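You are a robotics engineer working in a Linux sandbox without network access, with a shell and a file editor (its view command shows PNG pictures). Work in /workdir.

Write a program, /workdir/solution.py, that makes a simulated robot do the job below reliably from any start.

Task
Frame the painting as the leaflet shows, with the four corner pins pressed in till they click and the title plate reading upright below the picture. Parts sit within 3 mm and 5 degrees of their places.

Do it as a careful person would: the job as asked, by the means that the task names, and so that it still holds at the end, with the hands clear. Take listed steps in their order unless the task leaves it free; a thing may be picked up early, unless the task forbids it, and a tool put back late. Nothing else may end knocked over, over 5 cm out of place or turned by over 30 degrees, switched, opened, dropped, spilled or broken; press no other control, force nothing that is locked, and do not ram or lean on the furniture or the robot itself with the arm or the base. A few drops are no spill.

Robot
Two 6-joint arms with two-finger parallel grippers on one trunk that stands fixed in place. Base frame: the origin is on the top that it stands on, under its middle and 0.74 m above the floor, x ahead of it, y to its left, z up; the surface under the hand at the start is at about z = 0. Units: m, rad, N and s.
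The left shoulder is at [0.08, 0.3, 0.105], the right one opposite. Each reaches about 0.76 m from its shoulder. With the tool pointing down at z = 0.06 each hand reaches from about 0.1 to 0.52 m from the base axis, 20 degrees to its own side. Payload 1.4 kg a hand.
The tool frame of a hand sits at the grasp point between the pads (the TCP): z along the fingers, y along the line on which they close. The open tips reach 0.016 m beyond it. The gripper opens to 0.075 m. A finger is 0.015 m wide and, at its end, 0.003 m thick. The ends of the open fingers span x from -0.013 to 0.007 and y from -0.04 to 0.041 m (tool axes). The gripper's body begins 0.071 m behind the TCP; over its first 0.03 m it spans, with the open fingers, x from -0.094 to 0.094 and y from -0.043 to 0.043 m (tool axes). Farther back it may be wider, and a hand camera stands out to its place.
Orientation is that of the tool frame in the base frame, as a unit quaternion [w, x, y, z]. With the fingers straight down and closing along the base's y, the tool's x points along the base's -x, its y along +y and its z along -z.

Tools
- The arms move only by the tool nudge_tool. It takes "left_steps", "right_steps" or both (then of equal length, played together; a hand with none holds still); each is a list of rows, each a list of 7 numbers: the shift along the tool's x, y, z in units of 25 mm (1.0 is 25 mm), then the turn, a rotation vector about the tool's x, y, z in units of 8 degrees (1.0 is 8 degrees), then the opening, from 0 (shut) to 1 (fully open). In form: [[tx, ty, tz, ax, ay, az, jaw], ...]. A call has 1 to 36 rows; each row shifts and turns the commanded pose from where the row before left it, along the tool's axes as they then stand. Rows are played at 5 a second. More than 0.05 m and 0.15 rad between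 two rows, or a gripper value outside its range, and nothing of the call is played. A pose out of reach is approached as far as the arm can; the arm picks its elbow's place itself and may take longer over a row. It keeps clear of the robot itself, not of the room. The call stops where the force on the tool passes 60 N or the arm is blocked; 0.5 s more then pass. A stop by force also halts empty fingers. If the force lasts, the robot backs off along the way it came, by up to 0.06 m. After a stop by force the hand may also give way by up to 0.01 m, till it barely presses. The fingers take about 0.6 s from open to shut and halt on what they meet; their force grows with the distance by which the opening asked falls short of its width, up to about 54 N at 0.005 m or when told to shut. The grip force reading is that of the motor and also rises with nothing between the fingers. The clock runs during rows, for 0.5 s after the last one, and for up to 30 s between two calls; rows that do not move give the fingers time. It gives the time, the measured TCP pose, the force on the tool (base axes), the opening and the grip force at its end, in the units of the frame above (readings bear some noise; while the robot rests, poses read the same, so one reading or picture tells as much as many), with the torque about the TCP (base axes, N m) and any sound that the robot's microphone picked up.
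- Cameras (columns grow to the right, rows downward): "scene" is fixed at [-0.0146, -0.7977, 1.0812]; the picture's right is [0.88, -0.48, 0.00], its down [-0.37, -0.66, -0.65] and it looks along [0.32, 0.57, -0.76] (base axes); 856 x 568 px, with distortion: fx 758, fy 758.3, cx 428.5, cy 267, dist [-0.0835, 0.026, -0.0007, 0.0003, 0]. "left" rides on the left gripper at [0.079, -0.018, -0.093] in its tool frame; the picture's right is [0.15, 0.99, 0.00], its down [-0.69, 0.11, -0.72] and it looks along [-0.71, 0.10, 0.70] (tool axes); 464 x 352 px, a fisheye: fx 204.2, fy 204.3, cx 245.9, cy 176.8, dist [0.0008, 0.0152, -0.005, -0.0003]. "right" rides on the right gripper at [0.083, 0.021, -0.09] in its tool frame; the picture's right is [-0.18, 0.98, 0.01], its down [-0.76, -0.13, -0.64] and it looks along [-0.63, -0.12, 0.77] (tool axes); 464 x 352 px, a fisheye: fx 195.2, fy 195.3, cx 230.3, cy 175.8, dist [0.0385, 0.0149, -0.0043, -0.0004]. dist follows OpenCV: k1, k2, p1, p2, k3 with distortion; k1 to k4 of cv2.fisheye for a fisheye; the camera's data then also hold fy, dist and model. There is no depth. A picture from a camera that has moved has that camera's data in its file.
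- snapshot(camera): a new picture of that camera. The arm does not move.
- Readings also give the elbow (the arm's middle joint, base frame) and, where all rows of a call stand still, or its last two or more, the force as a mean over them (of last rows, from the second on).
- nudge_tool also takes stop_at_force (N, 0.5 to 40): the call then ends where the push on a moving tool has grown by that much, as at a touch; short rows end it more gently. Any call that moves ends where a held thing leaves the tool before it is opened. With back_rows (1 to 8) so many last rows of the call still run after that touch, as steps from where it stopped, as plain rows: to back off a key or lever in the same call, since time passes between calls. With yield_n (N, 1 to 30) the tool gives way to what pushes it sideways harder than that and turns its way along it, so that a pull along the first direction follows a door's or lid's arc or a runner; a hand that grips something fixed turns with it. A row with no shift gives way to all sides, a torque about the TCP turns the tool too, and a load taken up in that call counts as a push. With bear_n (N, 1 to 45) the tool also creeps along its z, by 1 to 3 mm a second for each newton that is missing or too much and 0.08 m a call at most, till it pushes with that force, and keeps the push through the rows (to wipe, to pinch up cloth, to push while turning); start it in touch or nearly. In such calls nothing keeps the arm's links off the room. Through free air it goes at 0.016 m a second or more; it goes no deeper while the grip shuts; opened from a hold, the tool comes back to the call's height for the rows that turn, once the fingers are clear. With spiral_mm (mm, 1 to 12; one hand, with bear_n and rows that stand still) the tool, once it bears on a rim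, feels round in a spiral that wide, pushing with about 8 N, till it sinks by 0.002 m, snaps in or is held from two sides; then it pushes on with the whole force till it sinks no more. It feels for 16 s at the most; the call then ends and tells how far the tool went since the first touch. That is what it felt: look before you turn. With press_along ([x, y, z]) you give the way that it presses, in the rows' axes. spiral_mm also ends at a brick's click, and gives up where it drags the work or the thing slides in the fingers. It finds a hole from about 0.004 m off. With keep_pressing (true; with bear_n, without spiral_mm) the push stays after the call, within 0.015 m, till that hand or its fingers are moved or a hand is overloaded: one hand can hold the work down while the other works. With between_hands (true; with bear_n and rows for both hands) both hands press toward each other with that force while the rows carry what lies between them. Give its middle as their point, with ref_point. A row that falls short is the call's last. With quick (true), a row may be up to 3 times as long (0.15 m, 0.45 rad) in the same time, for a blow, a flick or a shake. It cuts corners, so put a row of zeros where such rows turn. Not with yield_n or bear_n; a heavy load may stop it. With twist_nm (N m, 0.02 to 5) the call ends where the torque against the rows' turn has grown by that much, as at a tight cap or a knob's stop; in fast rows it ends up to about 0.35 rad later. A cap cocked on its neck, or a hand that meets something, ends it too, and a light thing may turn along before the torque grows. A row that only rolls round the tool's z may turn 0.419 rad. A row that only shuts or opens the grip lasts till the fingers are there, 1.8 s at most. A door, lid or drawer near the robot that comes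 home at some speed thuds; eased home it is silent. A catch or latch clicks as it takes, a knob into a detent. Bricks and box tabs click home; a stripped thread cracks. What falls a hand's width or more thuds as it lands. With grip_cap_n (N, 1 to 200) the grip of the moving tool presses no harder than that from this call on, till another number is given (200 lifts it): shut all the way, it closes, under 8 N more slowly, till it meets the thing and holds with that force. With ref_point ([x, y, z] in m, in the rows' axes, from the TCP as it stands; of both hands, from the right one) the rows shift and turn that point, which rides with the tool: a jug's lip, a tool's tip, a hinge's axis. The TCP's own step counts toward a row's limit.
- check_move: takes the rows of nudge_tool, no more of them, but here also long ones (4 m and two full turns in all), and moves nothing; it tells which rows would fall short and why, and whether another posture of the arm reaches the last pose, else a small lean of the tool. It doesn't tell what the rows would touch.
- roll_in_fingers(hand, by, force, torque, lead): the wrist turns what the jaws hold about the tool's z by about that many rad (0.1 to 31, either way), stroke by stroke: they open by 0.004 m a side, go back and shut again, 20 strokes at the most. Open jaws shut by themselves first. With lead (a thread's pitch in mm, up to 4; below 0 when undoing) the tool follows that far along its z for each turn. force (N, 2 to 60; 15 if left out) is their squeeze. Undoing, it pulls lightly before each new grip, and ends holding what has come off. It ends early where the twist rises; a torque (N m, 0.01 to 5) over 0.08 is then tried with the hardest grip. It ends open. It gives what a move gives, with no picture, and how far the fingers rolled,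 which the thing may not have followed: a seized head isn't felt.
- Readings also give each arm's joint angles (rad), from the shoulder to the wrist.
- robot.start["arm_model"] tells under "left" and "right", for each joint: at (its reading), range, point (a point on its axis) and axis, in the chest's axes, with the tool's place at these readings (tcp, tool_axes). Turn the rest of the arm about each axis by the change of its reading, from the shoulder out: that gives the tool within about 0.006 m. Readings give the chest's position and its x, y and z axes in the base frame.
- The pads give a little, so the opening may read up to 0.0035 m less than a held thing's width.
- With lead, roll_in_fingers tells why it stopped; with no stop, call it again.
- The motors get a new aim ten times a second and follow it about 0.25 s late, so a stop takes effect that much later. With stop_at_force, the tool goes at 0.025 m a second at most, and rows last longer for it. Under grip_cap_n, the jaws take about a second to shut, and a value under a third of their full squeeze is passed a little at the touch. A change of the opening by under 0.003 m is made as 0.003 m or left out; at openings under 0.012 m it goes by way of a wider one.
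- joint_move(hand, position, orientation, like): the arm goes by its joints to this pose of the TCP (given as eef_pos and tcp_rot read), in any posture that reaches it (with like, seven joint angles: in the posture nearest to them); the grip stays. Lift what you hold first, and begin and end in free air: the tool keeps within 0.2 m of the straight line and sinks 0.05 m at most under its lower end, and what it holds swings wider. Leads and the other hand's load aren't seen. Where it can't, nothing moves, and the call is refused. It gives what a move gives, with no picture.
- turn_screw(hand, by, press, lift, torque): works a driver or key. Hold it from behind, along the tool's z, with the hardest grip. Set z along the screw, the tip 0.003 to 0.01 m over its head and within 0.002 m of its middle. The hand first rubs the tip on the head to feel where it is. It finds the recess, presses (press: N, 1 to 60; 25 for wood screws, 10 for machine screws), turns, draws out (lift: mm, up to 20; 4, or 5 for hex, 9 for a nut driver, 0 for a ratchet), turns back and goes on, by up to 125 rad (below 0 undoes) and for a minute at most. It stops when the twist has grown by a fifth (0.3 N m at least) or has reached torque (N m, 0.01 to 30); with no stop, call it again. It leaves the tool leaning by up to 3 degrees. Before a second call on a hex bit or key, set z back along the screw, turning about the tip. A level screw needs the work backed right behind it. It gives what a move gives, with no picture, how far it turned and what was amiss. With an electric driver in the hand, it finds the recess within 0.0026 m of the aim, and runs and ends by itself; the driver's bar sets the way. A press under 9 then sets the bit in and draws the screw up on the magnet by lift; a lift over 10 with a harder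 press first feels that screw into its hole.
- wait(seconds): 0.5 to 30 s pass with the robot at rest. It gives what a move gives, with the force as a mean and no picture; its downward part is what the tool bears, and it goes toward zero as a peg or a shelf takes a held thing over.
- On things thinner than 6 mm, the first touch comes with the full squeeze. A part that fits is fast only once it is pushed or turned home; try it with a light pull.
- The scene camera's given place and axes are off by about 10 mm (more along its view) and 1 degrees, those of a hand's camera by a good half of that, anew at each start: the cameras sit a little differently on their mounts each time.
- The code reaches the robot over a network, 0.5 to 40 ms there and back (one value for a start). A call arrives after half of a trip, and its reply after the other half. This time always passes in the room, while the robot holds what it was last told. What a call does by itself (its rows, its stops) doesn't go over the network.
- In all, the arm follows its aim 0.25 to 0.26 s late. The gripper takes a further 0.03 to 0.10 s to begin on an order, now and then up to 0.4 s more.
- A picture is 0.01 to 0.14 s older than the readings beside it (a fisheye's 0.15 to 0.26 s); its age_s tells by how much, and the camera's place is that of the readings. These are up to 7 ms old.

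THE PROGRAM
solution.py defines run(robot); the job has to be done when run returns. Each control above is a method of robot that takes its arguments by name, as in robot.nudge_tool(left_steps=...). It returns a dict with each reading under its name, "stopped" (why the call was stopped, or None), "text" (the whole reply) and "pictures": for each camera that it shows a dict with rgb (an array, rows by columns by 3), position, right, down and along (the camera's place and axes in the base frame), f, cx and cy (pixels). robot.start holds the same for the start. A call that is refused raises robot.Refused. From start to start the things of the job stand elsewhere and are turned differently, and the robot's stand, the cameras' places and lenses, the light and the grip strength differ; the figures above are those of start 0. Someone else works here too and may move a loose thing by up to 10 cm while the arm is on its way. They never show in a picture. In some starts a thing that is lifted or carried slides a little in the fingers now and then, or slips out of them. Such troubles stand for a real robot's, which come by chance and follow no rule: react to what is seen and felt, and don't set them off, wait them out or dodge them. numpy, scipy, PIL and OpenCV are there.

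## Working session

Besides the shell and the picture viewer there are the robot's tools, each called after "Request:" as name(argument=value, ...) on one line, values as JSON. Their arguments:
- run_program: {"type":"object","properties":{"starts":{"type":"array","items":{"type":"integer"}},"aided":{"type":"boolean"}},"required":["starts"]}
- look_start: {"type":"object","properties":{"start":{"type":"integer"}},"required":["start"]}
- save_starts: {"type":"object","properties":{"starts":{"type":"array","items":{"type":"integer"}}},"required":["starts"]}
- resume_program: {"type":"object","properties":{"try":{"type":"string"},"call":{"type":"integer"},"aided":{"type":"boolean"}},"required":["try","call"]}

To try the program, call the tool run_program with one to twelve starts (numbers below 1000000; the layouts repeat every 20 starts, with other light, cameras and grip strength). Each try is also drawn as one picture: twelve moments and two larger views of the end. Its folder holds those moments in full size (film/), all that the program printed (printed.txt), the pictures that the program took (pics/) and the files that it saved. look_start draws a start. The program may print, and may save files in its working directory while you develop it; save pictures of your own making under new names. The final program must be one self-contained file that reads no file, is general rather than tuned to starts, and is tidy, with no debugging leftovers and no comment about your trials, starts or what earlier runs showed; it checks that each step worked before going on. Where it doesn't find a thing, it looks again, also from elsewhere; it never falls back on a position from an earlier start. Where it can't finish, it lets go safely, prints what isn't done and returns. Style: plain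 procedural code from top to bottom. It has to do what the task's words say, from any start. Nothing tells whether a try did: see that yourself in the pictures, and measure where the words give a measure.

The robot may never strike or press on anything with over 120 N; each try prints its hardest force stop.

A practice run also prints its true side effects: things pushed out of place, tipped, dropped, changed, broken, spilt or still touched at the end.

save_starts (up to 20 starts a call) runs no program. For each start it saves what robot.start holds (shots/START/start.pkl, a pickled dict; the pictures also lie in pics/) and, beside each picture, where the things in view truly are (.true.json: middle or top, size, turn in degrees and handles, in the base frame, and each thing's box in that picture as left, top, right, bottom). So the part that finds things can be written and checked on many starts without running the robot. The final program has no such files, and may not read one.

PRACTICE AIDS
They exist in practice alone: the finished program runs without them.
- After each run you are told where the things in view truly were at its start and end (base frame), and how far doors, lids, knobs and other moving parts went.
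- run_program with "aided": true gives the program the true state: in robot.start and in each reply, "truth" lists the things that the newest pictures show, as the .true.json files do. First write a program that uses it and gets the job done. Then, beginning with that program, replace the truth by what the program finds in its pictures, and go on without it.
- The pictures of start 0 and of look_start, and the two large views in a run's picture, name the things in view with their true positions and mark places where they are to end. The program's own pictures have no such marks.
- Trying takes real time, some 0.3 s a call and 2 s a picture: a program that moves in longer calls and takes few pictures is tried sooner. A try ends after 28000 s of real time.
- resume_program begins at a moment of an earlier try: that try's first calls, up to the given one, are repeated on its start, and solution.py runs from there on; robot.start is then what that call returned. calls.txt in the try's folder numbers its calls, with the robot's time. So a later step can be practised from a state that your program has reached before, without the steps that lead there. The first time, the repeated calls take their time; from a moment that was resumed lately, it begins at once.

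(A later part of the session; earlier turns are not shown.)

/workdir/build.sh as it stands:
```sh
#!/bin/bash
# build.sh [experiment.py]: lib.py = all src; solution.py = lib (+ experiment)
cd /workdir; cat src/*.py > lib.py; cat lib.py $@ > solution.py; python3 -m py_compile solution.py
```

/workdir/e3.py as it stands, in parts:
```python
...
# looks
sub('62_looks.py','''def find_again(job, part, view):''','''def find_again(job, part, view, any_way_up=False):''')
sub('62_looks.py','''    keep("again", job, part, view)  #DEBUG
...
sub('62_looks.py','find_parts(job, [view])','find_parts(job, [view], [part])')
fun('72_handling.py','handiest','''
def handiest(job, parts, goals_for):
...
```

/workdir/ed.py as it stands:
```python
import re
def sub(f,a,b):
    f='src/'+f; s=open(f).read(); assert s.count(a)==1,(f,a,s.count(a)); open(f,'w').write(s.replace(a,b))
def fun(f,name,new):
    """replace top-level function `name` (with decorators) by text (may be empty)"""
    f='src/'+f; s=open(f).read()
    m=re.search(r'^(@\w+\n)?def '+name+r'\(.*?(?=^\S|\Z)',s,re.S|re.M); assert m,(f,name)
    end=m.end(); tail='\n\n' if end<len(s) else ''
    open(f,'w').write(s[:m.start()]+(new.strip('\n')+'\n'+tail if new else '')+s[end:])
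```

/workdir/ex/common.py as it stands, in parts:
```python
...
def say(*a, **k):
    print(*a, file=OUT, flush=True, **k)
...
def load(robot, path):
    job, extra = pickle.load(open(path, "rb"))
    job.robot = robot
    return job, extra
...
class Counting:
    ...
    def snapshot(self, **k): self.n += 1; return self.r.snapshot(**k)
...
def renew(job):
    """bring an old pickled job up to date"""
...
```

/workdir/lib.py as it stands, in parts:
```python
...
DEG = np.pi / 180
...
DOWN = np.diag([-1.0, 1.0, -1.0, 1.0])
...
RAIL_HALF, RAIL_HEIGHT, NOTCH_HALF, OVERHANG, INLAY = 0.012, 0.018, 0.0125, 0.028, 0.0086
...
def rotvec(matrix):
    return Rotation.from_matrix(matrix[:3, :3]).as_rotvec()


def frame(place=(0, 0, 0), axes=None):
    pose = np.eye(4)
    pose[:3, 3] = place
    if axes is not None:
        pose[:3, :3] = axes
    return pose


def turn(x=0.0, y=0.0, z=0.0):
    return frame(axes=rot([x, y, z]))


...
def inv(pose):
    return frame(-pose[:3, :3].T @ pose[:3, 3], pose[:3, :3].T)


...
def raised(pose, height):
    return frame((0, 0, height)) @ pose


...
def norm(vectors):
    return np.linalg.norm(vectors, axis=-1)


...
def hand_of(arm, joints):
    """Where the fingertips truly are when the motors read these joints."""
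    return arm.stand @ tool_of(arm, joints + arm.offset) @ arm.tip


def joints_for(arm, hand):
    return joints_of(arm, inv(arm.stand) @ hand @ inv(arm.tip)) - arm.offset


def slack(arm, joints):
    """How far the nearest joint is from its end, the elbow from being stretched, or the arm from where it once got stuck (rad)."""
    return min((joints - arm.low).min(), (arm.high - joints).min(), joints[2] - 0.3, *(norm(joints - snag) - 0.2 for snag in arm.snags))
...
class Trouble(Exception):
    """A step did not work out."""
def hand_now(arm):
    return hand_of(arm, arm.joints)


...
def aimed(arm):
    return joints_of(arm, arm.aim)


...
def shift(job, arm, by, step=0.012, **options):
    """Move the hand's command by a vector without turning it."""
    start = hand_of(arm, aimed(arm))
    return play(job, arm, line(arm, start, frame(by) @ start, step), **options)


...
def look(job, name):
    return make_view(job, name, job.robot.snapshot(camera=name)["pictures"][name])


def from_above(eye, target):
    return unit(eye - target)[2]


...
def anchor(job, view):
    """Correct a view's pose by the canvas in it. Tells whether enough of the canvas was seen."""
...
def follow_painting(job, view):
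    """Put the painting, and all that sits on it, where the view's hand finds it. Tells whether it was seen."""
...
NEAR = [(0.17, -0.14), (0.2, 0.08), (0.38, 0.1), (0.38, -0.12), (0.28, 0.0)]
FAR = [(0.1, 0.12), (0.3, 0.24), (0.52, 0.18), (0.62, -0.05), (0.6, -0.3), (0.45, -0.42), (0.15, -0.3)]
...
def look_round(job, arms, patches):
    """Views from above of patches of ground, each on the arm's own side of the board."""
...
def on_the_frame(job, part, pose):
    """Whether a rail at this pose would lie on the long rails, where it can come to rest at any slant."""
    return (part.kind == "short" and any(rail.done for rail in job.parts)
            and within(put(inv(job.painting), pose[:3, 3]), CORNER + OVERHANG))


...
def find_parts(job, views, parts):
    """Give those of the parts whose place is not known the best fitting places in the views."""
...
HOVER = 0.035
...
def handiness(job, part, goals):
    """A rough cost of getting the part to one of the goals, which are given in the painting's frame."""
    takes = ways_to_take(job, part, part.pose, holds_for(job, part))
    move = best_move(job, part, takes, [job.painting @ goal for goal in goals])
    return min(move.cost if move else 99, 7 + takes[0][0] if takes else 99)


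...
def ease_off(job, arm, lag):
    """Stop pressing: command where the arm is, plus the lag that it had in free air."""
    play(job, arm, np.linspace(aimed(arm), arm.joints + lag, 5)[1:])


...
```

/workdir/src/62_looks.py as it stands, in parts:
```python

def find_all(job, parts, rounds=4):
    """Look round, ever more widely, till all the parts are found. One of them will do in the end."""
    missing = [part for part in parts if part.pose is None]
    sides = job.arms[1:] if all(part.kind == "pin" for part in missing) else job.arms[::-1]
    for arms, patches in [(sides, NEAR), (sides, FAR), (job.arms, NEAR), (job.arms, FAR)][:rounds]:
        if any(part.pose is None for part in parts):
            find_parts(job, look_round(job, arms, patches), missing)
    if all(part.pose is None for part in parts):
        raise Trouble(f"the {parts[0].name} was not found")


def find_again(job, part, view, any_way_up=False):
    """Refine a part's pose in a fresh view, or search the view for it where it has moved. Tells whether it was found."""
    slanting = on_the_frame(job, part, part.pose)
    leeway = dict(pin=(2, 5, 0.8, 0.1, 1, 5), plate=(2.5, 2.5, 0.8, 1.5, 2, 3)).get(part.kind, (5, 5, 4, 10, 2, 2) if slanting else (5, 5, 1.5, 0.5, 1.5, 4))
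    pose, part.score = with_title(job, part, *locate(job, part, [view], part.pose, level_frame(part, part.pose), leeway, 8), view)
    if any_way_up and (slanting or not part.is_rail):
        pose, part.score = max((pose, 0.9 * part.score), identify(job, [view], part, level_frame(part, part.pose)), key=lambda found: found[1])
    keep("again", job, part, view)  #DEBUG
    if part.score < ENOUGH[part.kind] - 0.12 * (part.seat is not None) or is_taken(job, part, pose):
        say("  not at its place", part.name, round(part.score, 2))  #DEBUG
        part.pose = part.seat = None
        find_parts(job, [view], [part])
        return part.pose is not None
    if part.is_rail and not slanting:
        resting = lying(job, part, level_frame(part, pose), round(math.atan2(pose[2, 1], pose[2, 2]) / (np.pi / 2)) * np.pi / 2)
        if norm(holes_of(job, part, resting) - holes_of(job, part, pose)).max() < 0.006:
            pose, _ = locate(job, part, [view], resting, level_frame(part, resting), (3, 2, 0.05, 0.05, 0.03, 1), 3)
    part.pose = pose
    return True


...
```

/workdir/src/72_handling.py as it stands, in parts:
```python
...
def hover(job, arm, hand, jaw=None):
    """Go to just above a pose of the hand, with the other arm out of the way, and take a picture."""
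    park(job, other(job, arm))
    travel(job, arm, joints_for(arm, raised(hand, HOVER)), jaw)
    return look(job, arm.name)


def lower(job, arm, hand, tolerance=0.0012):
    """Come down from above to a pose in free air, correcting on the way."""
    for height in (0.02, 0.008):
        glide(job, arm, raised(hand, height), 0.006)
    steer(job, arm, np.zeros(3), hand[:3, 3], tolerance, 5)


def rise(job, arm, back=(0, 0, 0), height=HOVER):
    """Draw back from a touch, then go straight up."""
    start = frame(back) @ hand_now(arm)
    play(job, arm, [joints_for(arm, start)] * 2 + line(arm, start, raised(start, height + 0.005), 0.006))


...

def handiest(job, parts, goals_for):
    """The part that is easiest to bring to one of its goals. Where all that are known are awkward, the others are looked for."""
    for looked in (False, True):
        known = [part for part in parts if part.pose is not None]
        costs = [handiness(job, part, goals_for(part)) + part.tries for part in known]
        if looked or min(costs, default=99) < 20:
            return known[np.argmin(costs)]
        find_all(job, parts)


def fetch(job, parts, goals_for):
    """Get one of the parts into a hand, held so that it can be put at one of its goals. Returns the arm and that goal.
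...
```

```bash
cd /workdir && for s in 22 33 24 25; do echo == $s; grep -E -A1 "^  (dip|press|seat)" runs/049_start$s/out.txt | grep -vE "^(--|===|plan|take|    view)" | sed -E 's/ +/ /g; s/\[ /[/g; s/ \]/]/g; s/\. / /g; s/\.\]/]/g; s/T paint \[[^]]*\]/T/; s/corne \[-?[01] -?[01] 1[23]\] y-?[0-9]+ t[01]( \|)?//g; s/ y-?[0-9]+//g' | cut -c1-420; done | head -120
```

```text
== 22
 dip 5 [-0.5 0 1.4] 0.4 0 ->[-1.4 0.5 1.7] 2[-0.3 -0 -1.6] 2[-0.4 0.1 -4.6] 1[-1.1 1.6 -6.6] 4[-2.1 0.6 -7.7] 7[-3 0.6 -9.3] 8[-5.7 2.6 -9.7] 9 T corne [-4 1 25] t10
 T corne [-6 3 28] t18
 press left 0.3 [0.04 0.23 10.45] [-1.23 0.28 -0] [0 0 -1] 0.0105 0.014[0 0 0] 13[0 0 -1] 20[-1 -2 -3] 26[-2 -3 -5] 27[-1 -4 -9] 28[-2 -4 -12] 29[-2 -5 -14] 34[-1 -6 -16] 40[-3 -6 -17] 42[-3 -6 -18] 48 T corne [3 4 27] t23
 seat corner pin 0.64 [1.31 7.61 14.16] [-6.49 1.75 -0]
 press left 0.78 [3.8 7.56 13.46] [-8.69 4.48 -14.92] [0 0 -1] 0.004 0.0156[-1 -5 -2] 6[-1 -7 -4] 11[-1 -7 -4] 19[0 -8 -6] 24[-1 -8 -8] 31[-1 -10 -9] 37[-1 -10 -10] 43[0 -10 -11] 52 T corne [4 -2 27] t20
 seat corner pin 0.54 [4.6 -1.84 15.5] [3.11 5.2 0.02]
 press left 0.78 [5.5 -3.72 13.48] [5.79 10.55 -15.02] [0 0 -1] 0.004 0.0146[-2 -1 -2] 7[-4 0 -4] 10[-4 -1 -4] 19[-3 -2 -6] 24[-4 -3 -8] 27[-4 -4 -10] 33[-4 -5 -11] 40[-4 -5 -12] 48 T corne [1 -2 23] t6
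 seat corner pin 0.9 [0.69 -1.92 9.3] [1.47 0.4 0.01]
 press left 0.85 [0.26 -2.26 8.62] [2.51 0.98 -14.99] [0 0 -1] 0.004 0.0144[0 1 -2] 5[1 0 -4] 14[1 0 -4] 22[0 -2 -8] 25[0 -3 -10] 32[1 -4 -10] 41[0 -3 -11] 49 T corne [1 -2 20] t4
 seat corner pin 0.9 [0.72 -0.73 7.12] [0.88 1.15 0.01]
 press left 0.82 [0.47 -1.12 5.69] [2.73 0.85 -14.97] [0 0 -1] 0.004 0.0143[-1 0 0] 9[-1 0 -2] 17[-1 0 -5] 21[-2 -2 -6] 25[-2 -4 -9] 30[-2 -4 -10] 34[-1 -3 -11] 41[-2 -4 -11] 48 T corne [1 -2 16] t1
 seat corner pin 0.87 [0.52 -0 2.02] [0.38 1.18 -0.02]
TROUBLE a corner pin does not click in
 press left 0.8 [0.76 -0.27 5.41] [1.33 4.06 -0] [0 0 -1] 0.0105 0.0142[0 -1 -1] 11 ! 436 {'heard': 'snap'} None
[1 -1 -4] 12 T 
 dip 8 [0.4 0.5 1.7] 0.4 0 ->[0.4 0.1 0] 1[-0.6 0.2 -1.7] 1[0.3 -0 -4.2] 2[0.3 0.1 -6.9] 3[1.7 -0.1 -7.1] 5[1.9 -0.1 -8.1] 5[1.2 0.2 -9.2] 6[1.6 0.3 -9.7] 8[2.5 0 -10.3] 9 T  corne [-3 0 26] t13
 T  corne [-3 1 28] t16
 press left 0.34 [-0.17 0.33 12.43] [-1.8 -1.04 0] [0.34 -0.04 -0.94] 0.0105 0.0144[1 1 0] 5[0 0 -4] 6[0 0 -7] 8[-1 0 -8] 14[0 -1 -9] 18[0 -1 -11] 23[-1 -1 -11] 27[-1 -1 -15] 27[-1 -2 -18] 32[-1 -2 -18] 36[-1 -2 -20] 39[-2 -2 -21] 45[-1 -2 -21] 48 T  corne [1 0 21] t1
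 seat corner pin 0.87 [-0.33 -0.29 8.03] [-0.16 0.78 0.01]
 press left 0.76 [0.1 0.58 7.06] [3.62 -2.29 -179.92] [0.14 0.11 -0.98] 0.004 0.0142[-1 0 -1] 5[-2 0 -3] 10[-2 0 -4] 13[-2 0 -5] 14[-2 0 -5] 21[-3 1 -6] 24[-3 0 -8] 26[-3 -1 -11] 26[-4 -2 -13] 28[-4 -1 -14] 32[-4 0 -14] 35[-5 0 -15] 39[-5 0 -16] 41[-5 0 -17] 44[-5 1 -17] 47 T  corne [1 0 19] t5
 seat corner pin 0.9 [-1.62 -0.25 6.16] [0.2 -1.64 0.01]
 press left 0.82 [1.6 0.16 5.9] [-1.85 0.26 -179.98] [0.21 -0.27 -0.94] 0.004 0.0146[0 1 -1] 9[0 1 -2] 12[-1 1 -3] 16[-1 1 -3] 20[-1 1 -4] 24[0 0 -7] 27[0 -2 -11] 28[0 -1 -12] 31[0 -2 -13] 37[0 -1 -14] 42[-1 -1 -15] 49 T  corne [-0 -0 20] t2
 seat corner pin 0.88 [0.07 -0.06 7.16] [0.14 -0.25 0]
 press left 0.79 [-0.08 0.59 6.28] [0.27 5.92 179.9] [0.14 0.11 -0.98] 0.004 0.0142[-1 0 -1] 5[-2 0 -3] 9[-1 0 -3] 13[-2 0 -4] 15[-2 0 -6] 17[-2 1 -7] 23[-2 1 -7] 25[-3 -1 -11] 26[-3 -1 -14] 28[-3 0 -14] 30[-4 0 -15] 33[-4 0 -16] 37[-4 1 -16] 40[-5 1 -17] 41[-6 1 -18] 45 T  corne [1 0 19] t4
 seat corner pin 0.86 [-0.88 -0.21 6.19] [-0.1 -0.76 0]
 press left 0.84 [0.97 0.23 5.97] [-2.53 -0.32 -179.98] [0.21 -0.27 -0.94] 0.004 0.0144[0 0 0] 10[0 0 -1] 14[1 1 -2] 17[0 1 -3] 21[0 1 -4] 24[0 0 -6] 27[0 -1 -10] 27[0 -1 -11] 31[1 -1 -13] 37[1 -1 -14] 42[1 -1 -15] 42[1 -1 -15] 53 T  corne [-0 1 19] t5
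 seat corner pin 0.88 [-1.78 -1.58 5.05] [0.08 -0.47 0.02]
TROUBLE a corner pin does not click in
 press left 0.65 [0.09 0.54 7.92] [-2.88 0.26 0] [0.21 0.15 -0.97] 0.0105 0.0143[-1 1 1] 5[-3 1 0] 10[-3 2 0] 11[-4 2 -1] 13[-4 2 -2] 15[-4 2 -3] 18[-4 3 -3] 21[-4 2 -4] 23[-5 3 -6] 24[-5 2 -7] 25[-6 2 -10] 26[-6 1 -13] 26[-5 2 -13] 27[-5 2 -16] 28[-6 2 -19] 28[-6 2 -20] 29[-6 2 -21] 30[-5 3 -21] 32[-5 3 -22] 34[-5 3 -22] 36[-5 3 -22] 37[-5 3 -23] 39 T  corne [-0 2 18] t4
 seat corner pin 0.87 [0.07 -0.86 4.19] [0.34 -0.17 -0.02]
 press left 0.83 [-0.32 1.13 5.86] [-3.98 4.93 179.86] [0.25 -0.34 -0.91] 0.004 0.0144[0 -1 0] 6[0 -1 0] 10[0 -1 -1] 12[0 -1 -2] 18[0 0 -3] 20[0 0 -3] 25[0 0 -6] 26[1 -1 -10] 28[0 -2 -12] 32[1 -1 -12] 35[2 -2 -14] 39[1 -1 -14] 47 T  corne [-0 1 19] t2
 seat corner pin 0.88 [-1.13 -1.54 4.17] [0.76 -0.3 -0.02]
 press left 0.71 [0.93 1.42 2.98] [-2.65 -0.04 179.95] [0.28 0.2 -0.94] 0.004 0.0142[-2 -1 -1] 5[-2 -1 -2] 7[-2 0 -2] 9[-2 -1 -4] 13[-3 -1 -5] 17[-3 0 -5] 20[-4 4 -5] 20[-4 4 -6] 24[-4 4 -6] 25[-4 4 -7] 26[-4 3 -10] 26[-5 4 -13] 27[-4 4 -12] 28[-5 3 -14] 29[-5 4 -14] 30[-5 4 -14] 32[-5 4 -15] 33[-4 4 -15] 35[-5 4 -15] 36[-5 5 -16] 37[-4 5 -16] 38[-4 6 -15] 38 T  corne [1 1 20] t6
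 seat corner pin 0.89 [-2.03 0.84 6.28] [0.37 -0.78 -0.03]
 press left 0.83 [2.14 -0.7 6.25] [3.17 1.98 179.93] [0.28 -0.41 -0.87] 0.004 0.0144[0 0 1] 9[0 0 -2] 13[-1 0 -2] 17[0 0 -3] 20[0 0 -3] 24[0 -1 -6] 27[1 0 -10] 27[0 -2 -12] 30[1 -1 -13] 33[1 0 -13] 39[1 0 -15] 41[7 13 -14] 37[7 13 -15] 41[7 13 -15] 42[8 14 -16] 44[8 14 -15] 45 T corne [-3 3 13] t0 | corne [1 6 20] t9
 seat corner pin 0.88 [1.28 -2.74 7.64] [1.27 0.44 0.01]
 press left 0.76 [-1.86 2.98 6.43] [-5.75 4.91 179.84] [0.42 0.27 -0.87] 0.004 0.0142[0 -1 0] 4[-3 0 -2] 8[-3 -1 -3] 8[-3 0 -3] 10[-3 2 -3] 12[-4 2 -4] 14[-3 2 -5] 16[-4 2 -5] 18[-4 2 -5] 20[-4 3 -6] 21[-4 4 -6] 22[-4 4 -6] 23[-4 4 -7] 23[-4 4 -8] 25[-4 4 -9] 26[-3 2 -12] 27[-2 1 -15] 29[-2 2 -15] 33[-1 1 -16] 41[-1 1 -18] 45[0 1 -17] 49 T  corne [0 2 21] t1
 seat corner pin 0.88 [-0.59 -1.38 7.37] [0.88 -0.78 0.01]
TROUBLE a corner pin does not click in
 press left 0.83 [0.12 0.4 8.24] [-2.7 0.33 -0] [0.42 -0.39 -0.82] 0.0105 0.014[1 0 1] 6[1 1 -1] 8[1 2 -1] 12[1 1 -3] 14[1 1 -4] 17[3 3 -4] 19[3 7 -6] 20[2 8 -6] 22[2 8 -7] 22[3 8 -7] 23[2 8 -10] 24[2 8 -11] 24[3 8 -13] 24[3 7 -15] 24[2 6 -17] 26[2 6 -18] 27[3 6 -19] 28[4 8 -20] 30[3 9 -20] 30[3 9 -21] 30[3 9 -21] 31[2 10 -21] 31 T corne [-4 4 13] t0 | corne [4 6 18] t6
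 seat corner pin 0.89 [-1.24 -1.48 5.28] [0.65 -0.31 -0]
TROUBLE no hand can press on the corner pin
 press left 0.69 [0.24 0.04 6.77] [-0.36 1.38 0] [0.55 -0.14 -0.82] 0.0105 0.0142[1 -1 -1] 5[1 0 -2] 9[0 0 -3] 10[0 0 -4] 14[0 4 -4] 16[1 4 -4] 18[1 9 -6] 19[2 9 -6] 20[1 9 -7] 20[1 8 -8] 22[2 8 -8] 24[2 8 -10] 24[0 8 -13] 24[2 7 -15] 24[1 6 -17] 25[0 6 -18] 27[1 5 -20] 28[1 6 -21] 31[0 7 -21] 33[0 8 -22] 34[0 8 -22] 36[1 9 -23] 35 T corne [-4 4 13] t0 | corne [3 6 18] t7
 seat corner pin 0.85 [1.12 -1.77 5.82] [0.7 0.19 0]
TROUBLE no hand can press on the corner pin
 press left 0.72 [-0.27 -0.16 8.61] [0.97 -1.54 -0] [0.57 -0.02 -0.82] 0.0105 0.0142[1 0 -2] 5[0 1 -3] 5[-1 1 -3] 10[-1 1 -3] 13[-1 1 -5] 16[0 1 -6] 17[-1 1 -7] 22[-1 1 -8] 25[-1 1 -12] 26[-1 1 -14] 26[-1 1 -15] 29[0 -1 -18] 32[-1 -1 -19] 36[-1 -1 -20] 38[-1 0 -22] 41[-1 0 -24] 45[-1 1 -24] 47 T  corne [1 1 18] t5
 seat corner pin 0.84 [0.13 -1.94 4.7] [1.68 -0.54 0]
TROUBLE no hand can press on the corner pin
== 33
 dip 4 [-0.1 0.3 2.8] 0.1 2 ->[-0 -0.8 -0.2] 2[0.1 -0.8 -2.5] 2[-0.3 0.5 -4.6] 2[-0.6 1.2 -6.7] 5[-1.8 1 -7.4] 7[-3.6 1.9 -8.5] 8 T corne [-2 1 26] t4
 T corne [-3 2 26] t4
 press left 0.87 [0.52 -0.02 9.62] [0.16 2.93 0] [0 0 -1] 0.0105 0.0156[0 0 -1] 7[0 0 -6] 7[0 0 -8] 12[0 0 -9] 18[0 -1 -11] 22[-1 -3 -13] 28[-2 -4 -16] 30[-2 -4 -16] 36[-2 -4 -17] 44[-1 -4 -18] 52 T corne [-1 -1 16] t1
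 seat corner pin 0.93 [0.02 -0.23 2.88] [-0.05 0.07 0.01]
 press left 0.86 [-0.12 -0.25 3.59] [-0.34 -0.22 -29.98] [0 0 -1] 0.004 0.0148[-1 0 0] 14[-1 0 -3] 15 ! 620 {'heard': 'snap'} None
[-1 0 -5] 20 T corne [-1 -2 12] t0
 dip 5 [-0 -0.3 2.8] 0.4 1 ->[-0.1 0.6 0.1] 1[-0.1 0.4 -2] 2[0.9 0.1 -4.7] 2[-0.3 0.2 -6.3] 3[1.5 -0 -6.8] 4[2.5 0.5 -6.7] 5[1.6 0.4 -7.8] 8[1.8 -0 -8.6] 15 T corne [-1 -1 27] t3 | 
 T corne [-1 -1 28] t3 | 
 press left 0.88 [-0.39 0.28 12.95] [-1.63 -1.87 0] [0.34 0.04 -0.94] 0.0105 0.0148[0 0 -3] 7[-1 0 -5] 6[-1 0 -9] 10[0 -1 -10] 15[-1 -1 -10] 19[-1 -1 -12] 24[0 -1 -12] 26[-1 -1 -16] 26[-1 -2 -18] 30[-1 -3 -20] 33[-1 -3 -20] 38[-2 -2 -21] 43[-2 -2 -22] 47 T corne [-0 2 21] t1 | 
 seat corner pin 0.91 [-0.47 0.08 7.42] [0.25 -0.14 0.02]
 press left 0.86 [0.44 -0.07 7.45] [0.02 0.62 -164.98] [0.03 -0.26 -0.97] 0.004 0.015[0 1 1] 7[1 0 -1] 11[1 0 -2] 12[1 -1 -3] 19[1 0 -4] 22[2 -1 -5] 25[1 -1 -7] 26[1 -3 -11] 27[2 -2 -10] 29[2 -3 -12] 33[3 -2 -13] 36[3 -2 -13] 39[10 4 -14] 36[12 4 -14] 40[11 5 -14] 40[11 4 -13] 41[11 5 -14] 41[10 5 -14] 42[10 5 -14] 43[9 5 -15] 44[9 4 -16] 44[9 5 -15] 44 T corne [1 4 19] t7 | corne [-3 3 12] t0
 seat corner pin 0.93 [1.54 0.8 5.17] [-0.57 0.91 -0]
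 press left 0.87 [-2.02 -1.31 7.35] [10.06 1.65 -164.69] [0.42 0.03 -0.91] 0.004 0.015[0 0 0] 8[0 0 0] 12[-1 0 -1] 17[-1 0 -2] 18[-2 0 -3] 24[-1 0 -5] 27[-1 -1 -9] 27[-1 -2 -10] 30[-2 -2 -11] 34[-1 -2 -12] 39[-2 -2 -13] 43[-2 -2 -14] 48 T corne [-0 -0 19] t4 | 
 seat corner pin 0.93 [-0.15 0.9 3.67] [-0.26 0.35 0.02]
 press left 0.85 [0.31 -0.83 4.19] [1.12 -1.1 -164.97] [0.02 -0.26 -0.97] 0.004 0.0148[1 -1 0] 8[2 -1 0] 11[3 -1 -1] 14[2 -1 -3] 18[2 -1 -3] 18[2 -1 -5] 21[2 -1 -5] 25[3 -2 -8] 27[3 -2 -11] 26[3 -2 -12] 29[3 -3 -13] 32[4 -3 -14] 34[4 -3 -14] 37[4 -2 -15] 39[5 -2 -15] 42[6 -2 -16] 45[6 -1 -15] 46 T corne [1 4 18] t1 | corne [-2 2 12] t0
 seat corner pin 0.93 [0.23 0.16 1.8] [-0.23 -0.12 0.01]
 press left 0.86 [-0.59 -0.28 4.21] [7.62 0.84 -164.82] [0.42 0.02 -0.91] 0.004 0.015[0 0 -1] 7[0 0 -2] 13[-1 0 -3] 17[0 0 -3] 20[-1 0 -4] 26[-1 -1 -7] 27[-2 -2 -12] 29[-1 -2 -12] 32[-2 -2 -13] 37[-1 -2 -15] 45[-2 -2 -15] 45 T corne [-1 1 18] t1 | corne [-2 -0 12] t0
 seat corner pin 0.92 [-0.4 -0.22 3.82] [0.55 0.07 0]
TROUBLE a corner pin does not click in
 press left 0.86 [0.34 0.1 8.98] [-0.56 1.82 -0] [0.02 -0.42 -0.91] 0.0105 0.0148[1 -1 -2] 5[2 -1 -2] 9[2 -1 -2] 12[1 -1 -3] 15[2 -1 -3] 17[1 -1 -4] 20 ! 863 {'heard': 'snap'} None
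[2 0 -9] 18 T corne [-0 2 12] t1 | corne [-2 0 12] t0
 dip 5 [0.2 -0.3 2.7] 0.4 2 ->[0.3 -1.5 1] 2[-1 -1.3 1] 3[-1.4 -1.2 0.7] 4[-2 -0.6 0.3] 5[-2.3 -0.8 -0.1] 6[-1.8 -0.3 -0.4] 6[-2.2 -0.6 -1] 7[-2 -0.8 -1.2] 8[-1.8 -0 -1.2] 9 T   corne [-2 -1 34] t6
 dip 7 [0.1 0.1 1.7] 0.1 1 ->[-0.2 -0.4 -0.2] 1[0.4 -0.7 -3] 2[0.4 -0.7 -5.2] 2[-1.2 -1.1 -6.6] 4[-1.3 -1 -7.9] 5[-1.2 -1.8 -8.7] 7[-1.2 -2.1 -12.4] 7 T   corne [-0 0 22] t1
 T   corne [1 0 22] t2
 press right 0.86 [0.16 0.24 9.29] [-1.26 1.08 0] [0 0 -1] 0.0105 0.0148[-1 0 0] 7[0 -1 -3] 13[0 0 -4] 19 ! 944 {'heard': 'snap'} None
[0 0 -10] 16 T corne [-2 0 12] t0 | corne [-1 -2 12] t1
 dip 5 [-0.1 -0.4 2.5] 0.1 2 ->[-0.1 -0.3 -0.5] 2[0 0.5 -3.2] 2[0 0.5 -5.2] 3[-0.3 1.3 -7.3] 4[-2.4 1.9 -8.3] 8[-3.8 3 -8.9] 10 T corne [-2 -0 12] t0 | corne [-0 -2 12] t0 | corne [-2 3 27] t3 | 
 T corne [-2 -1 12] t0 | corne [-0 -3 12] t0 | corne [1 2 27] t14
 press right 0.85 [0.79 -1.4 8.65] [7.65 4.3 -0] [0 0 -1] 0.0105 0.016[0 -1 -2] 6[2 0 -3] 10[2 -1 -4] 15[2 -1 -6] 16[2 0 -9] 21[1 0 -11] 22[1 -1 -12] 26[3 -1 -15] 27[3 -1 -18] 28[2 -1 -21] 30[2 0 -22] 35[2 0 -22] 38[3 0 -24] 47 T   corne [2 0 17] t1 | 
 seat corner pin 0.92 [0.62 0.56 3.02] [-0.24 0.39 0.01]
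 press right 0.87 [0.78 0.21 3.02] [-0.27 0.05 -30] [0.15 0.09 -0.98] 0.004 0.0148[0 -1 -1] 8[1 -1 -2] 15[1 -1 -3] 16[1 -1 -5] 18[1 -2 -7] 23[1 -2 -8] 26[2 -3 -12] 28[2 -4 -14] 33[2 -4 -14] 37[2 -3 -15] 42[2 -3 -16] 47 T  corne [-0 -2 12] t0 | 
 seat corner pin 0.93 [0.13 0.07 -0.1] [-0.41 0.57 -0.01]
 press right 0.86 [0.11 0.11 -0.17] [-1.55 -1.03 -30.01] [0 0 -1] 0.004 0.0148[1 1 0] 9 ! 1145 {'heard': 'snap'} None
[2 1 -1] 14 T    corne [0 -2 12] t0
 dip 5 [0.3 -0.4 2.9] 0.2 1 ->[1 0.5 1.8] 1[1.2 0.7 0.1] 1[0.3 -0.4 -2.9] 1[-0.1 0.5 -5.1] 2[-0.7 -0.3 -7.3] 10 T title [1 -2 19] t1
 T title [1 0 18] t0
 seat title plate 0.44 [0.7 -3.71 3.71] [3.26 0.83 0.03]
TROUBLE the title plate does not sit upright in its holes
== 24
 dip 5 [0.2 -0.5 2.6] 0.2 1 ->[0.8 0.5 0.4] 2[-0.1 -0.4 -2] 2[0.7 0.5 -5.8] 2[-0.9 -0.1 -8.3] 3[-0.5 -0.2 -12.4] 4 T corne [-0 0 22] t1
 T corne [-0 0 22] t1
 press left 0.87 [0.11 -0.02 8.34] [0.13 0.52 -0] [0 0 -1] 0.0105 0.0145[0 0 -1] 4[0 -1 -6] 7 ! 453 {'heard': 'snap'} None
[0 0 -10] 9 T 
 dip 5 [-0.2 0.2 2.8] 0.5 2 ->[0.5 -0.3 0.6] 2[-0.1 -0.6 -2.2] 2[0.1 -0.1 -4.2] 1[-0.2 0.5 -8.7] 1[0.1 0.6 -11.4] 2 T corne [-2 2 27] t1 | 
 T corne [-1 1 26] t1 | 
 press left 0.86 [-0.41 0.53 12.53] [-2.91 -2.17 0] [0 0 -1] 0.0105 0.0146[0 -1 -2] 3[0 -1 -5] 3[1 -1 -8] 5[0 -1 -10] 6[0 -1 -12] 11[0 -1 -13] 19[0 -2 -14] 23[1 -4 -16] 29[0 -4 -19] 28[0 -4 -20] 33[0 -4 -21] 37[0 -4 -21] 44[0 -5 -22] 47 T corne [-1 -0 16] t0 | 
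 seat corner pin 0.93 [0.15 -0.71 1.95] [0.13 0.14 -0]
 press left 0.87 [-0.39 0.73 1.45] [1.5 -1.49 -164.99] [0 0 -1] 0.004 0.0144 ! 719 {'heard': 'snap'} None
[0 0 -2] 5 T  
 dip 7 [0.3 0.6 1.7] 0.7 2 ->[0.2 1 -0.8] 2[0.3 0.3 -3.7] 2[-0.5 -0.9 -6] 3[-0.5 -0.6 -9.1] 3[-0.6 -0.5 -11.8] 4 T   corne [1 0 20] t0
 T   corne [1 1 20] t3
 press right 0.86 [0.16 -0.22 8.44] [1.27 0.92 0] [0 0 -1] 0.0105 0.0145[0 -1 -1] 5[1 -1 -4] 7 ! 777 {'heard': 'snap'} None
[1 -1 -8] 7 T corne [0 2 13] t0 |  
 dip 5 [-0.3 -0.1 2.4] 0.6 2 ->[-0.5 -0.2 -0.5] 1[-0.1 1.2 -3.2] 1[0.2 0.3 -6.4] 2[-0.1 1.2 -8.4] 2[1.3 0.5 -10.6] 2[0.9 0.9 -14] 3 T  corne [1 1 24] t1 |  
 T  corne [1 1 24] t1 |  
 press left 0.88 [0.75 -0.58 11.59] [3.1 4.01 -0] [0.23 -0.35 -0.91] 0.0105 0.0146[0 0 -2] 3[-1 0 -7] 5[0 1 -8] 8[0 0 -10] 13[0 -1 -11] 16[1 -1 -11] 20[1 0 -13] 25[1 0 -14] 27[1 -1 -18] 28[1 -2 -21] 31[1 -1 -22] 34[2 -1 -22] 40[3 -1 -23] 42[4 0 -24] 49 T  corne [0 -0 15] t0 |  
 seat corner pin 0.92 [-0.5 0.04 1.08] [0.04 -0.85 -0]
 press right 0.86 [-0.18 0.46 1.19] [-1.04 -0.41 -60] [0.28 0.19 -0.94] 0.004 0.0145[0 0 -1] 4 ! 886 {'heard': 'snap'} None
[0 0 -3] 11 T    
 dip 6 [0.2 -0 2.2] 0.9 1 ->[-0.3 1.3 0.7] 2[-1.1 0.6 -2] 2[-0.2 -0.7 -5.3] 2[-0.4 -0.8 -9] 5[-0 -0.5 -9.2] 16 T title [-1 0 18] t0
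 T title [-1 0 18] t0
 seat title plate 0.79 [-0.92 0.13 0.6] [-2.73 0.51 -0.44]
== 25
 dip 5 [-0.5 -0.1 1.7] 0.5 1 ->[0.1 0.1 -0.5] 2[-0.6 -0.6 -3.5] 2[0.3 0.1 -4.5] 2[-0.6 1.8 -6.9] 4[-1.2 2.6 -8] 7[-2.4 3.2 -10.3] 5 T corne [-1 1 23] t5
 T corne [-1 1 23] t4
 press left 0.82 [-0.73 0.71 9.84] [-3.95 -4.09 -0] [0 0 -1] 0.0105 0.015[-1 -1 -3] 3[-1 -1 -5] 6[-1 -2 -7] 12[-1 -1 -11] 9 ! 296 {'heard': 'snap'} None
[-2 -1 -13] 16 T 
 dip 9 [-0.2 -0.2 1.3] 0.1 0 ->[0.5 -0.8 -0.7] 1[1.1 0.4 -2.1] 1[0.3 0.1 -4.6] 1[-0.3 1 -6.5] 1[1 2.2 -7.1] 4[2.6 1.6 -10.4] 3[1.5 0.8 -11.7] 6 T  corne [-1 0 24] t0
 T  corne [-1 0 24] t0
 press left 0.81 [-0.03 -0.08 9.44] [0.25 -0.02 0] [-0.01 -0.09 -1] 0.0105 0.0148[0 0 0] 9[1 0 -3] 8[0 -1 -5] 12[0 -1 -6] 16[0 0 -7] 18 ! 357 {'heard': 'snap'} None
```

```bash
cd /workdir && cat > e5.py <<'E'
from ed import *
fun('62_looks.py','find_all','''
def find_all(job, parts, rounds=4):
    """Look round, ever more widely, till all the parts are found. In the end, one of them will do."""
    missing = [part for part in parts if part.pose is None]
    sides = job.arms[1:] if all(part.kind == "pin" for part in missing) else job.arms[::-1]
    searches = [(sides, NEAR), (sides, FAR), (job.arms, NEAR), (job.arms, FAR)]
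    for arms, patches in searches[:rounds]:
        if any(part.pose is None for part in parts):
            find_parts(job, look_round(job, arms, patches), missing)
    if rounds == len(searches) and all(part.pose is None for part in parts):
        raise Trouble(f"the {parts[0].name} was not found")
''')
sub('62_looks.py','''    slanting = on_the_frame(job, part, part.pose)
    leeway = dict(pin=(2, 5, 0.8, 0.1, 1, 5), plate=(2.5, 2.5, 0.8, 1.5, 2, 3)).get(part.kind, (5, 5, 4, 10, 2, 2) if slanting else (5, 5, 1.5, 0.5, 1.5, 4))
''','''    slanting, grazing = on_the_frame(job, part, part.pose), 1 - from_above(view.pose[:3, 3], part.pose[:3, 3])
    if part.is_rail:
        leeway = (5, 5, 4, 10, 2, 2) if slanting else (5, 5, 1.5, 0.5, 1.5, 4)
    else:
        leeway = (2, 5, 0.8 + 2 * grazing, 0.1, 1, 5) if part.kind == "pin" else (2.5, 2.5, 0.8 + 2 * grazing, 1.5, 2, 3)
''')
sub('62_looks.py',"ENOUGH[part.kind] - 0.12 * (part.seat is not None) or","ENOUGH[part.kind] - max(0.12 * (part.seat is not None), 0.3 * grazing * (not part.is_rail)) or")
fun('72_handling.py','handiest','''
def handiest(job, parts, goals_for):
    """The part that is easiest to bring to one of its goals. Where those found nearby are awkward, the others are looked for afar."""
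    for rounds in (1, 4):
        find_all(job, parts, rounds)
        known = [part for part in parts if part.pose is not None]
        costs = [handiness(job, part, goals_for(part)) + part.tries for part in known]
        if min(costs, default=99) < 20:
            break
    return known[np.argmin(costs)]
''')
E
python3 e5.py
cat > ex/pr1.py <<'E'
CALL = 440
def state(job, arm, ref, tag=""):
    v = look(job, arm.name); T = job.robot.r.snapshot(camera="scene")["truth"]; job.robot.n += 1
    ok = anchor(job, v); true = v.pose @ inv(arm.mount)
    R = job.painting[:3, :3]
    p = [t for t in T if "paint" in t["name"]][0]
    pins = [t for t in T if "pin" in t["name"] and norm(np.array(t["centre"][:2]) - ref[:2, 3]) < .03]
    say(tag, "cmd", ((hand_of(arm, aimed(arm)) - ref)[:3, 3] @ R * 1000).round(), "read", ((hand_now(arm) - ref)[:3, 3] @ R * 1000).round(1), (rotvec(hand_now(arm) @ inv(ref)) @ R / DEG).round(1),
        "seen", ((true - ref)[:3, 3] @ R * 1000).round(1) if ok else None, (rotvec(true @ inv(ref)) @ R / DEG).round(1), "F", (arm.force @ R).round(), arm.opening,
        [(((np.array(t["centre"]) - p["centre"]) @ R * 1000).round().tolist(), t["tilt"]) for t in pins], np.round(p["centre"][:2], 3))
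def main(robot):
    job = renew(load(robot, "/workdir/runs/049_start22/m440.pkl")[0])
    arm = job.arms[0]
    spot = job.painting @ frame(np.r_[-0.132, 0.085, RAIL_HEIGHT + 0.003] * job.scale)
    for yaw in (150, 240):
        hand = spot @ turn(z=yaw * DEG) @ turn(z=np.pi) @ DOWN
        say("slack", slack(arm, joints_for(arm, raised(hand, HOVER))), hand[:3, 0], hand[:3, 3])
        if slack(arm, joints_for(arm, raised(hand, HOVER))) < 0.02: continue
        follow_painting(job, hover(job, arm, hand, 0.0))
        hand = job.painting @ frame(np.r_[-0.132, 0.085, RAIL_HEIGHT + 0.003] * job.scale) @ turn(z=yaw * DEG) @ turn(z=np.pi) @ DOWN
        lower(job, arm, hand)
        lag = aimed(arm) - arm.joints
        state(job, arm, hand)
        for _ in range(14):
            if arm.force[2] < 42:
                shift(job, arm, np.r_[0, 0, -0.005], 0.002)
                state(job, arm, hand)
        ease_off(job, arm, lag); state(job, arm, hand, "eased")
        rise(job, arm)
E
./build.sh ex/common.py ex/pr1.py
```

```text
(no output)
```

Request:
resume_program(try="049_start22", call=440, aided=true)

```text
start 22: the program ran to its end; ended at 922 s after 41 calls; force stops 0; side effects: none; picture: runs/050_start22/film.png
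truly, at the start (base frame, m): drilled frame rail middle [0.421, 0.276, 0.012], turned 174.0 degrees; long frame rail middle [0.412, 0.228, 0.012], turned 170.0 degrees; short frame rail middle [0.232, -0.174, 0.012], turned -9.0 degrees; short frame rail middle [0.365, -0.277, 0.012], turned 175.0 degrees; title plate middle [0.316, 0.34, 0.011], turned -10.0 degrees; corner pin middle [0.22, -0.387, 0.011], turned 140.0 degrees; corner pin middle [0.42, -0.403, 0.011], turned -23.0 degrees; corner pin middle [0.445, -0.323, 0.011], turned 137.0 degrees; corner pin middle [0.235, -0.348, 0.011], turned 42.0 degrees; framing board middle [0.392, -0.001, 0.015], turned -96.0 degrees; mounted painting middle [0.392, -0.001, 0.009], turned -96.0 degrees; framing leaflet middle [0.66, -0.031, 0.122], turned -96.0 degrees
truly, at the end (base frame, m): drilled frame rail middle [0.299, 0.006, 0.02], turned 84.0 degrees; long frame rail middle [0.488, -0.012, 0.02], turned 84.0 degrees; short frame rail middle [0.406, 0.119, 0.02], turned -5.0 degrees; short frame rail middle [0.381, -0.125, 0.02], turned 175.0 degrees; title plate middle [0.316, 0.339, 0.011], turned -10.0 degrees; corner pin middle [0.311, 0.129, 0.024], turned 125.0 degrees; corner pin middle [0.357, -0.374, 0.011], turned 67.0 degrees; corner pin middle [0.498, -0.362, 0.011], turned 48.0 degrees; corner pin middle [0.21, -0.365, 0.011], turned 131.0 degrees; mounted painting middle [0.393, -0.003, 0.009], turned -96.0 degrees; framing board middle [0.393, -0.002, 0.015], turned -96.0 degrees; framing leaflet middle [0.66, -0.031, 0.122], turned -96.0 degrees
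```

```bash
cd /workdir && cat runs/050*/out.txt | sed -E 's/ +/ /g; s/\[ /[/g; s/ \]/]/g; s/\. / /g; s/\.\]/]/g'
```

```text
slack 0.03649577741854171 [0.5853 0.8108 0] [0.4839 0.1116 0.0316]
 cmd [1 1 -2] read [-0.7 -0.3 -0.7] [-0.1 0.1 -0.2] seen [-0.3 -0.6 -1.5] [-0.2 -0.1 -0.2] F [2 5 1] 0.0 [] [0.392 -0.004]
 cmd [1 1 -7] read [-0.7 -0.3 -2.5] [0.1 0.3 -0.3] seen [-0.4 -0.7 -2.2] [0.2 0.2 -0.4] F [3 5 7] 0.0 [] [0.392 -0.004]
 cmd [1 1 -12] read [-1.6 -0.4 -3.2] [0.6 0.5 -0.4] seen [-0.5 -0.7 -2.4] [0.6 0.6 -0.6] F [3 3 12] 0.0 [] [0.392 -0.004]
 cmd [1 1 -17] read [-2.3 0.1 -4.3] [0.8 0.6 -0.3] seen [-0 -1.1 -2.7] [0.9 0.6 -0.6] F [1 -4 15] 0.0 [] [0.392 -0.004]
 cmd [1 1 -22] read [-3.1 -0.5 -5.3] [1.1 0.8 -0.3] seen [0.1 -1.1 -3.3] [1.2 0.6 -0.7] F [3 -1 22] 0.0 [] [0.392 -0.004]
 cmd [1 1 -27] read [-3.1 -1.9 -8.3] [0.9 1 -0.5] seen [0.8 -1.7 -4.6] [1.1 0.8 -0.8] F [3 -4 26] 0.0 [] [0.392 -0.003]
 cmd [1 1 -32] read [-3.9 -3 -12.9] [0.6 1.2 -0.5] seen [1.4 -2.1 -5.6] [1.1 0.8 -0.8] F [2 -5 27] 0.0 [] [0.392 -0.003]
 cmd [1 1 -37] read [-4 -3.1 -13.8] [0.8 1.4 -0.6] seen [1.3 -1.8 -5.6] [1.3 1.1 -0.9] F [4 -3 33] 0.0 [] [0.392 -0.003]
 cmd [1 1 -42] read [-4.5 -2.6 -14.2] [1.3 1.8 -0.6] seen None [1.3 1.8 -0.6] F [6 -3 40] 0.0 [] [0.393 -0.003]
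 cmd [1 1 -47] read [-4.7 -2.5 -15.5] [1.4 1.8 -0.7] seen None [1.4 1.8 -0.7] F [8 -3 47] 0.0 [] [0.393 -0.003]
eased cmd [-3 -1 -17] read [-4.6 1.3 -4.9] [3.2 1.7 -0.7] seen [-0.6 -0.6 -3] [3.3 1.5 -1] F [2 -5 16] 0.0 [] [0.393 -0.003]
slack -0.2959089494303633 [-0.8108 0.5853 0] [0.4839 0.1116 0.0316]
```

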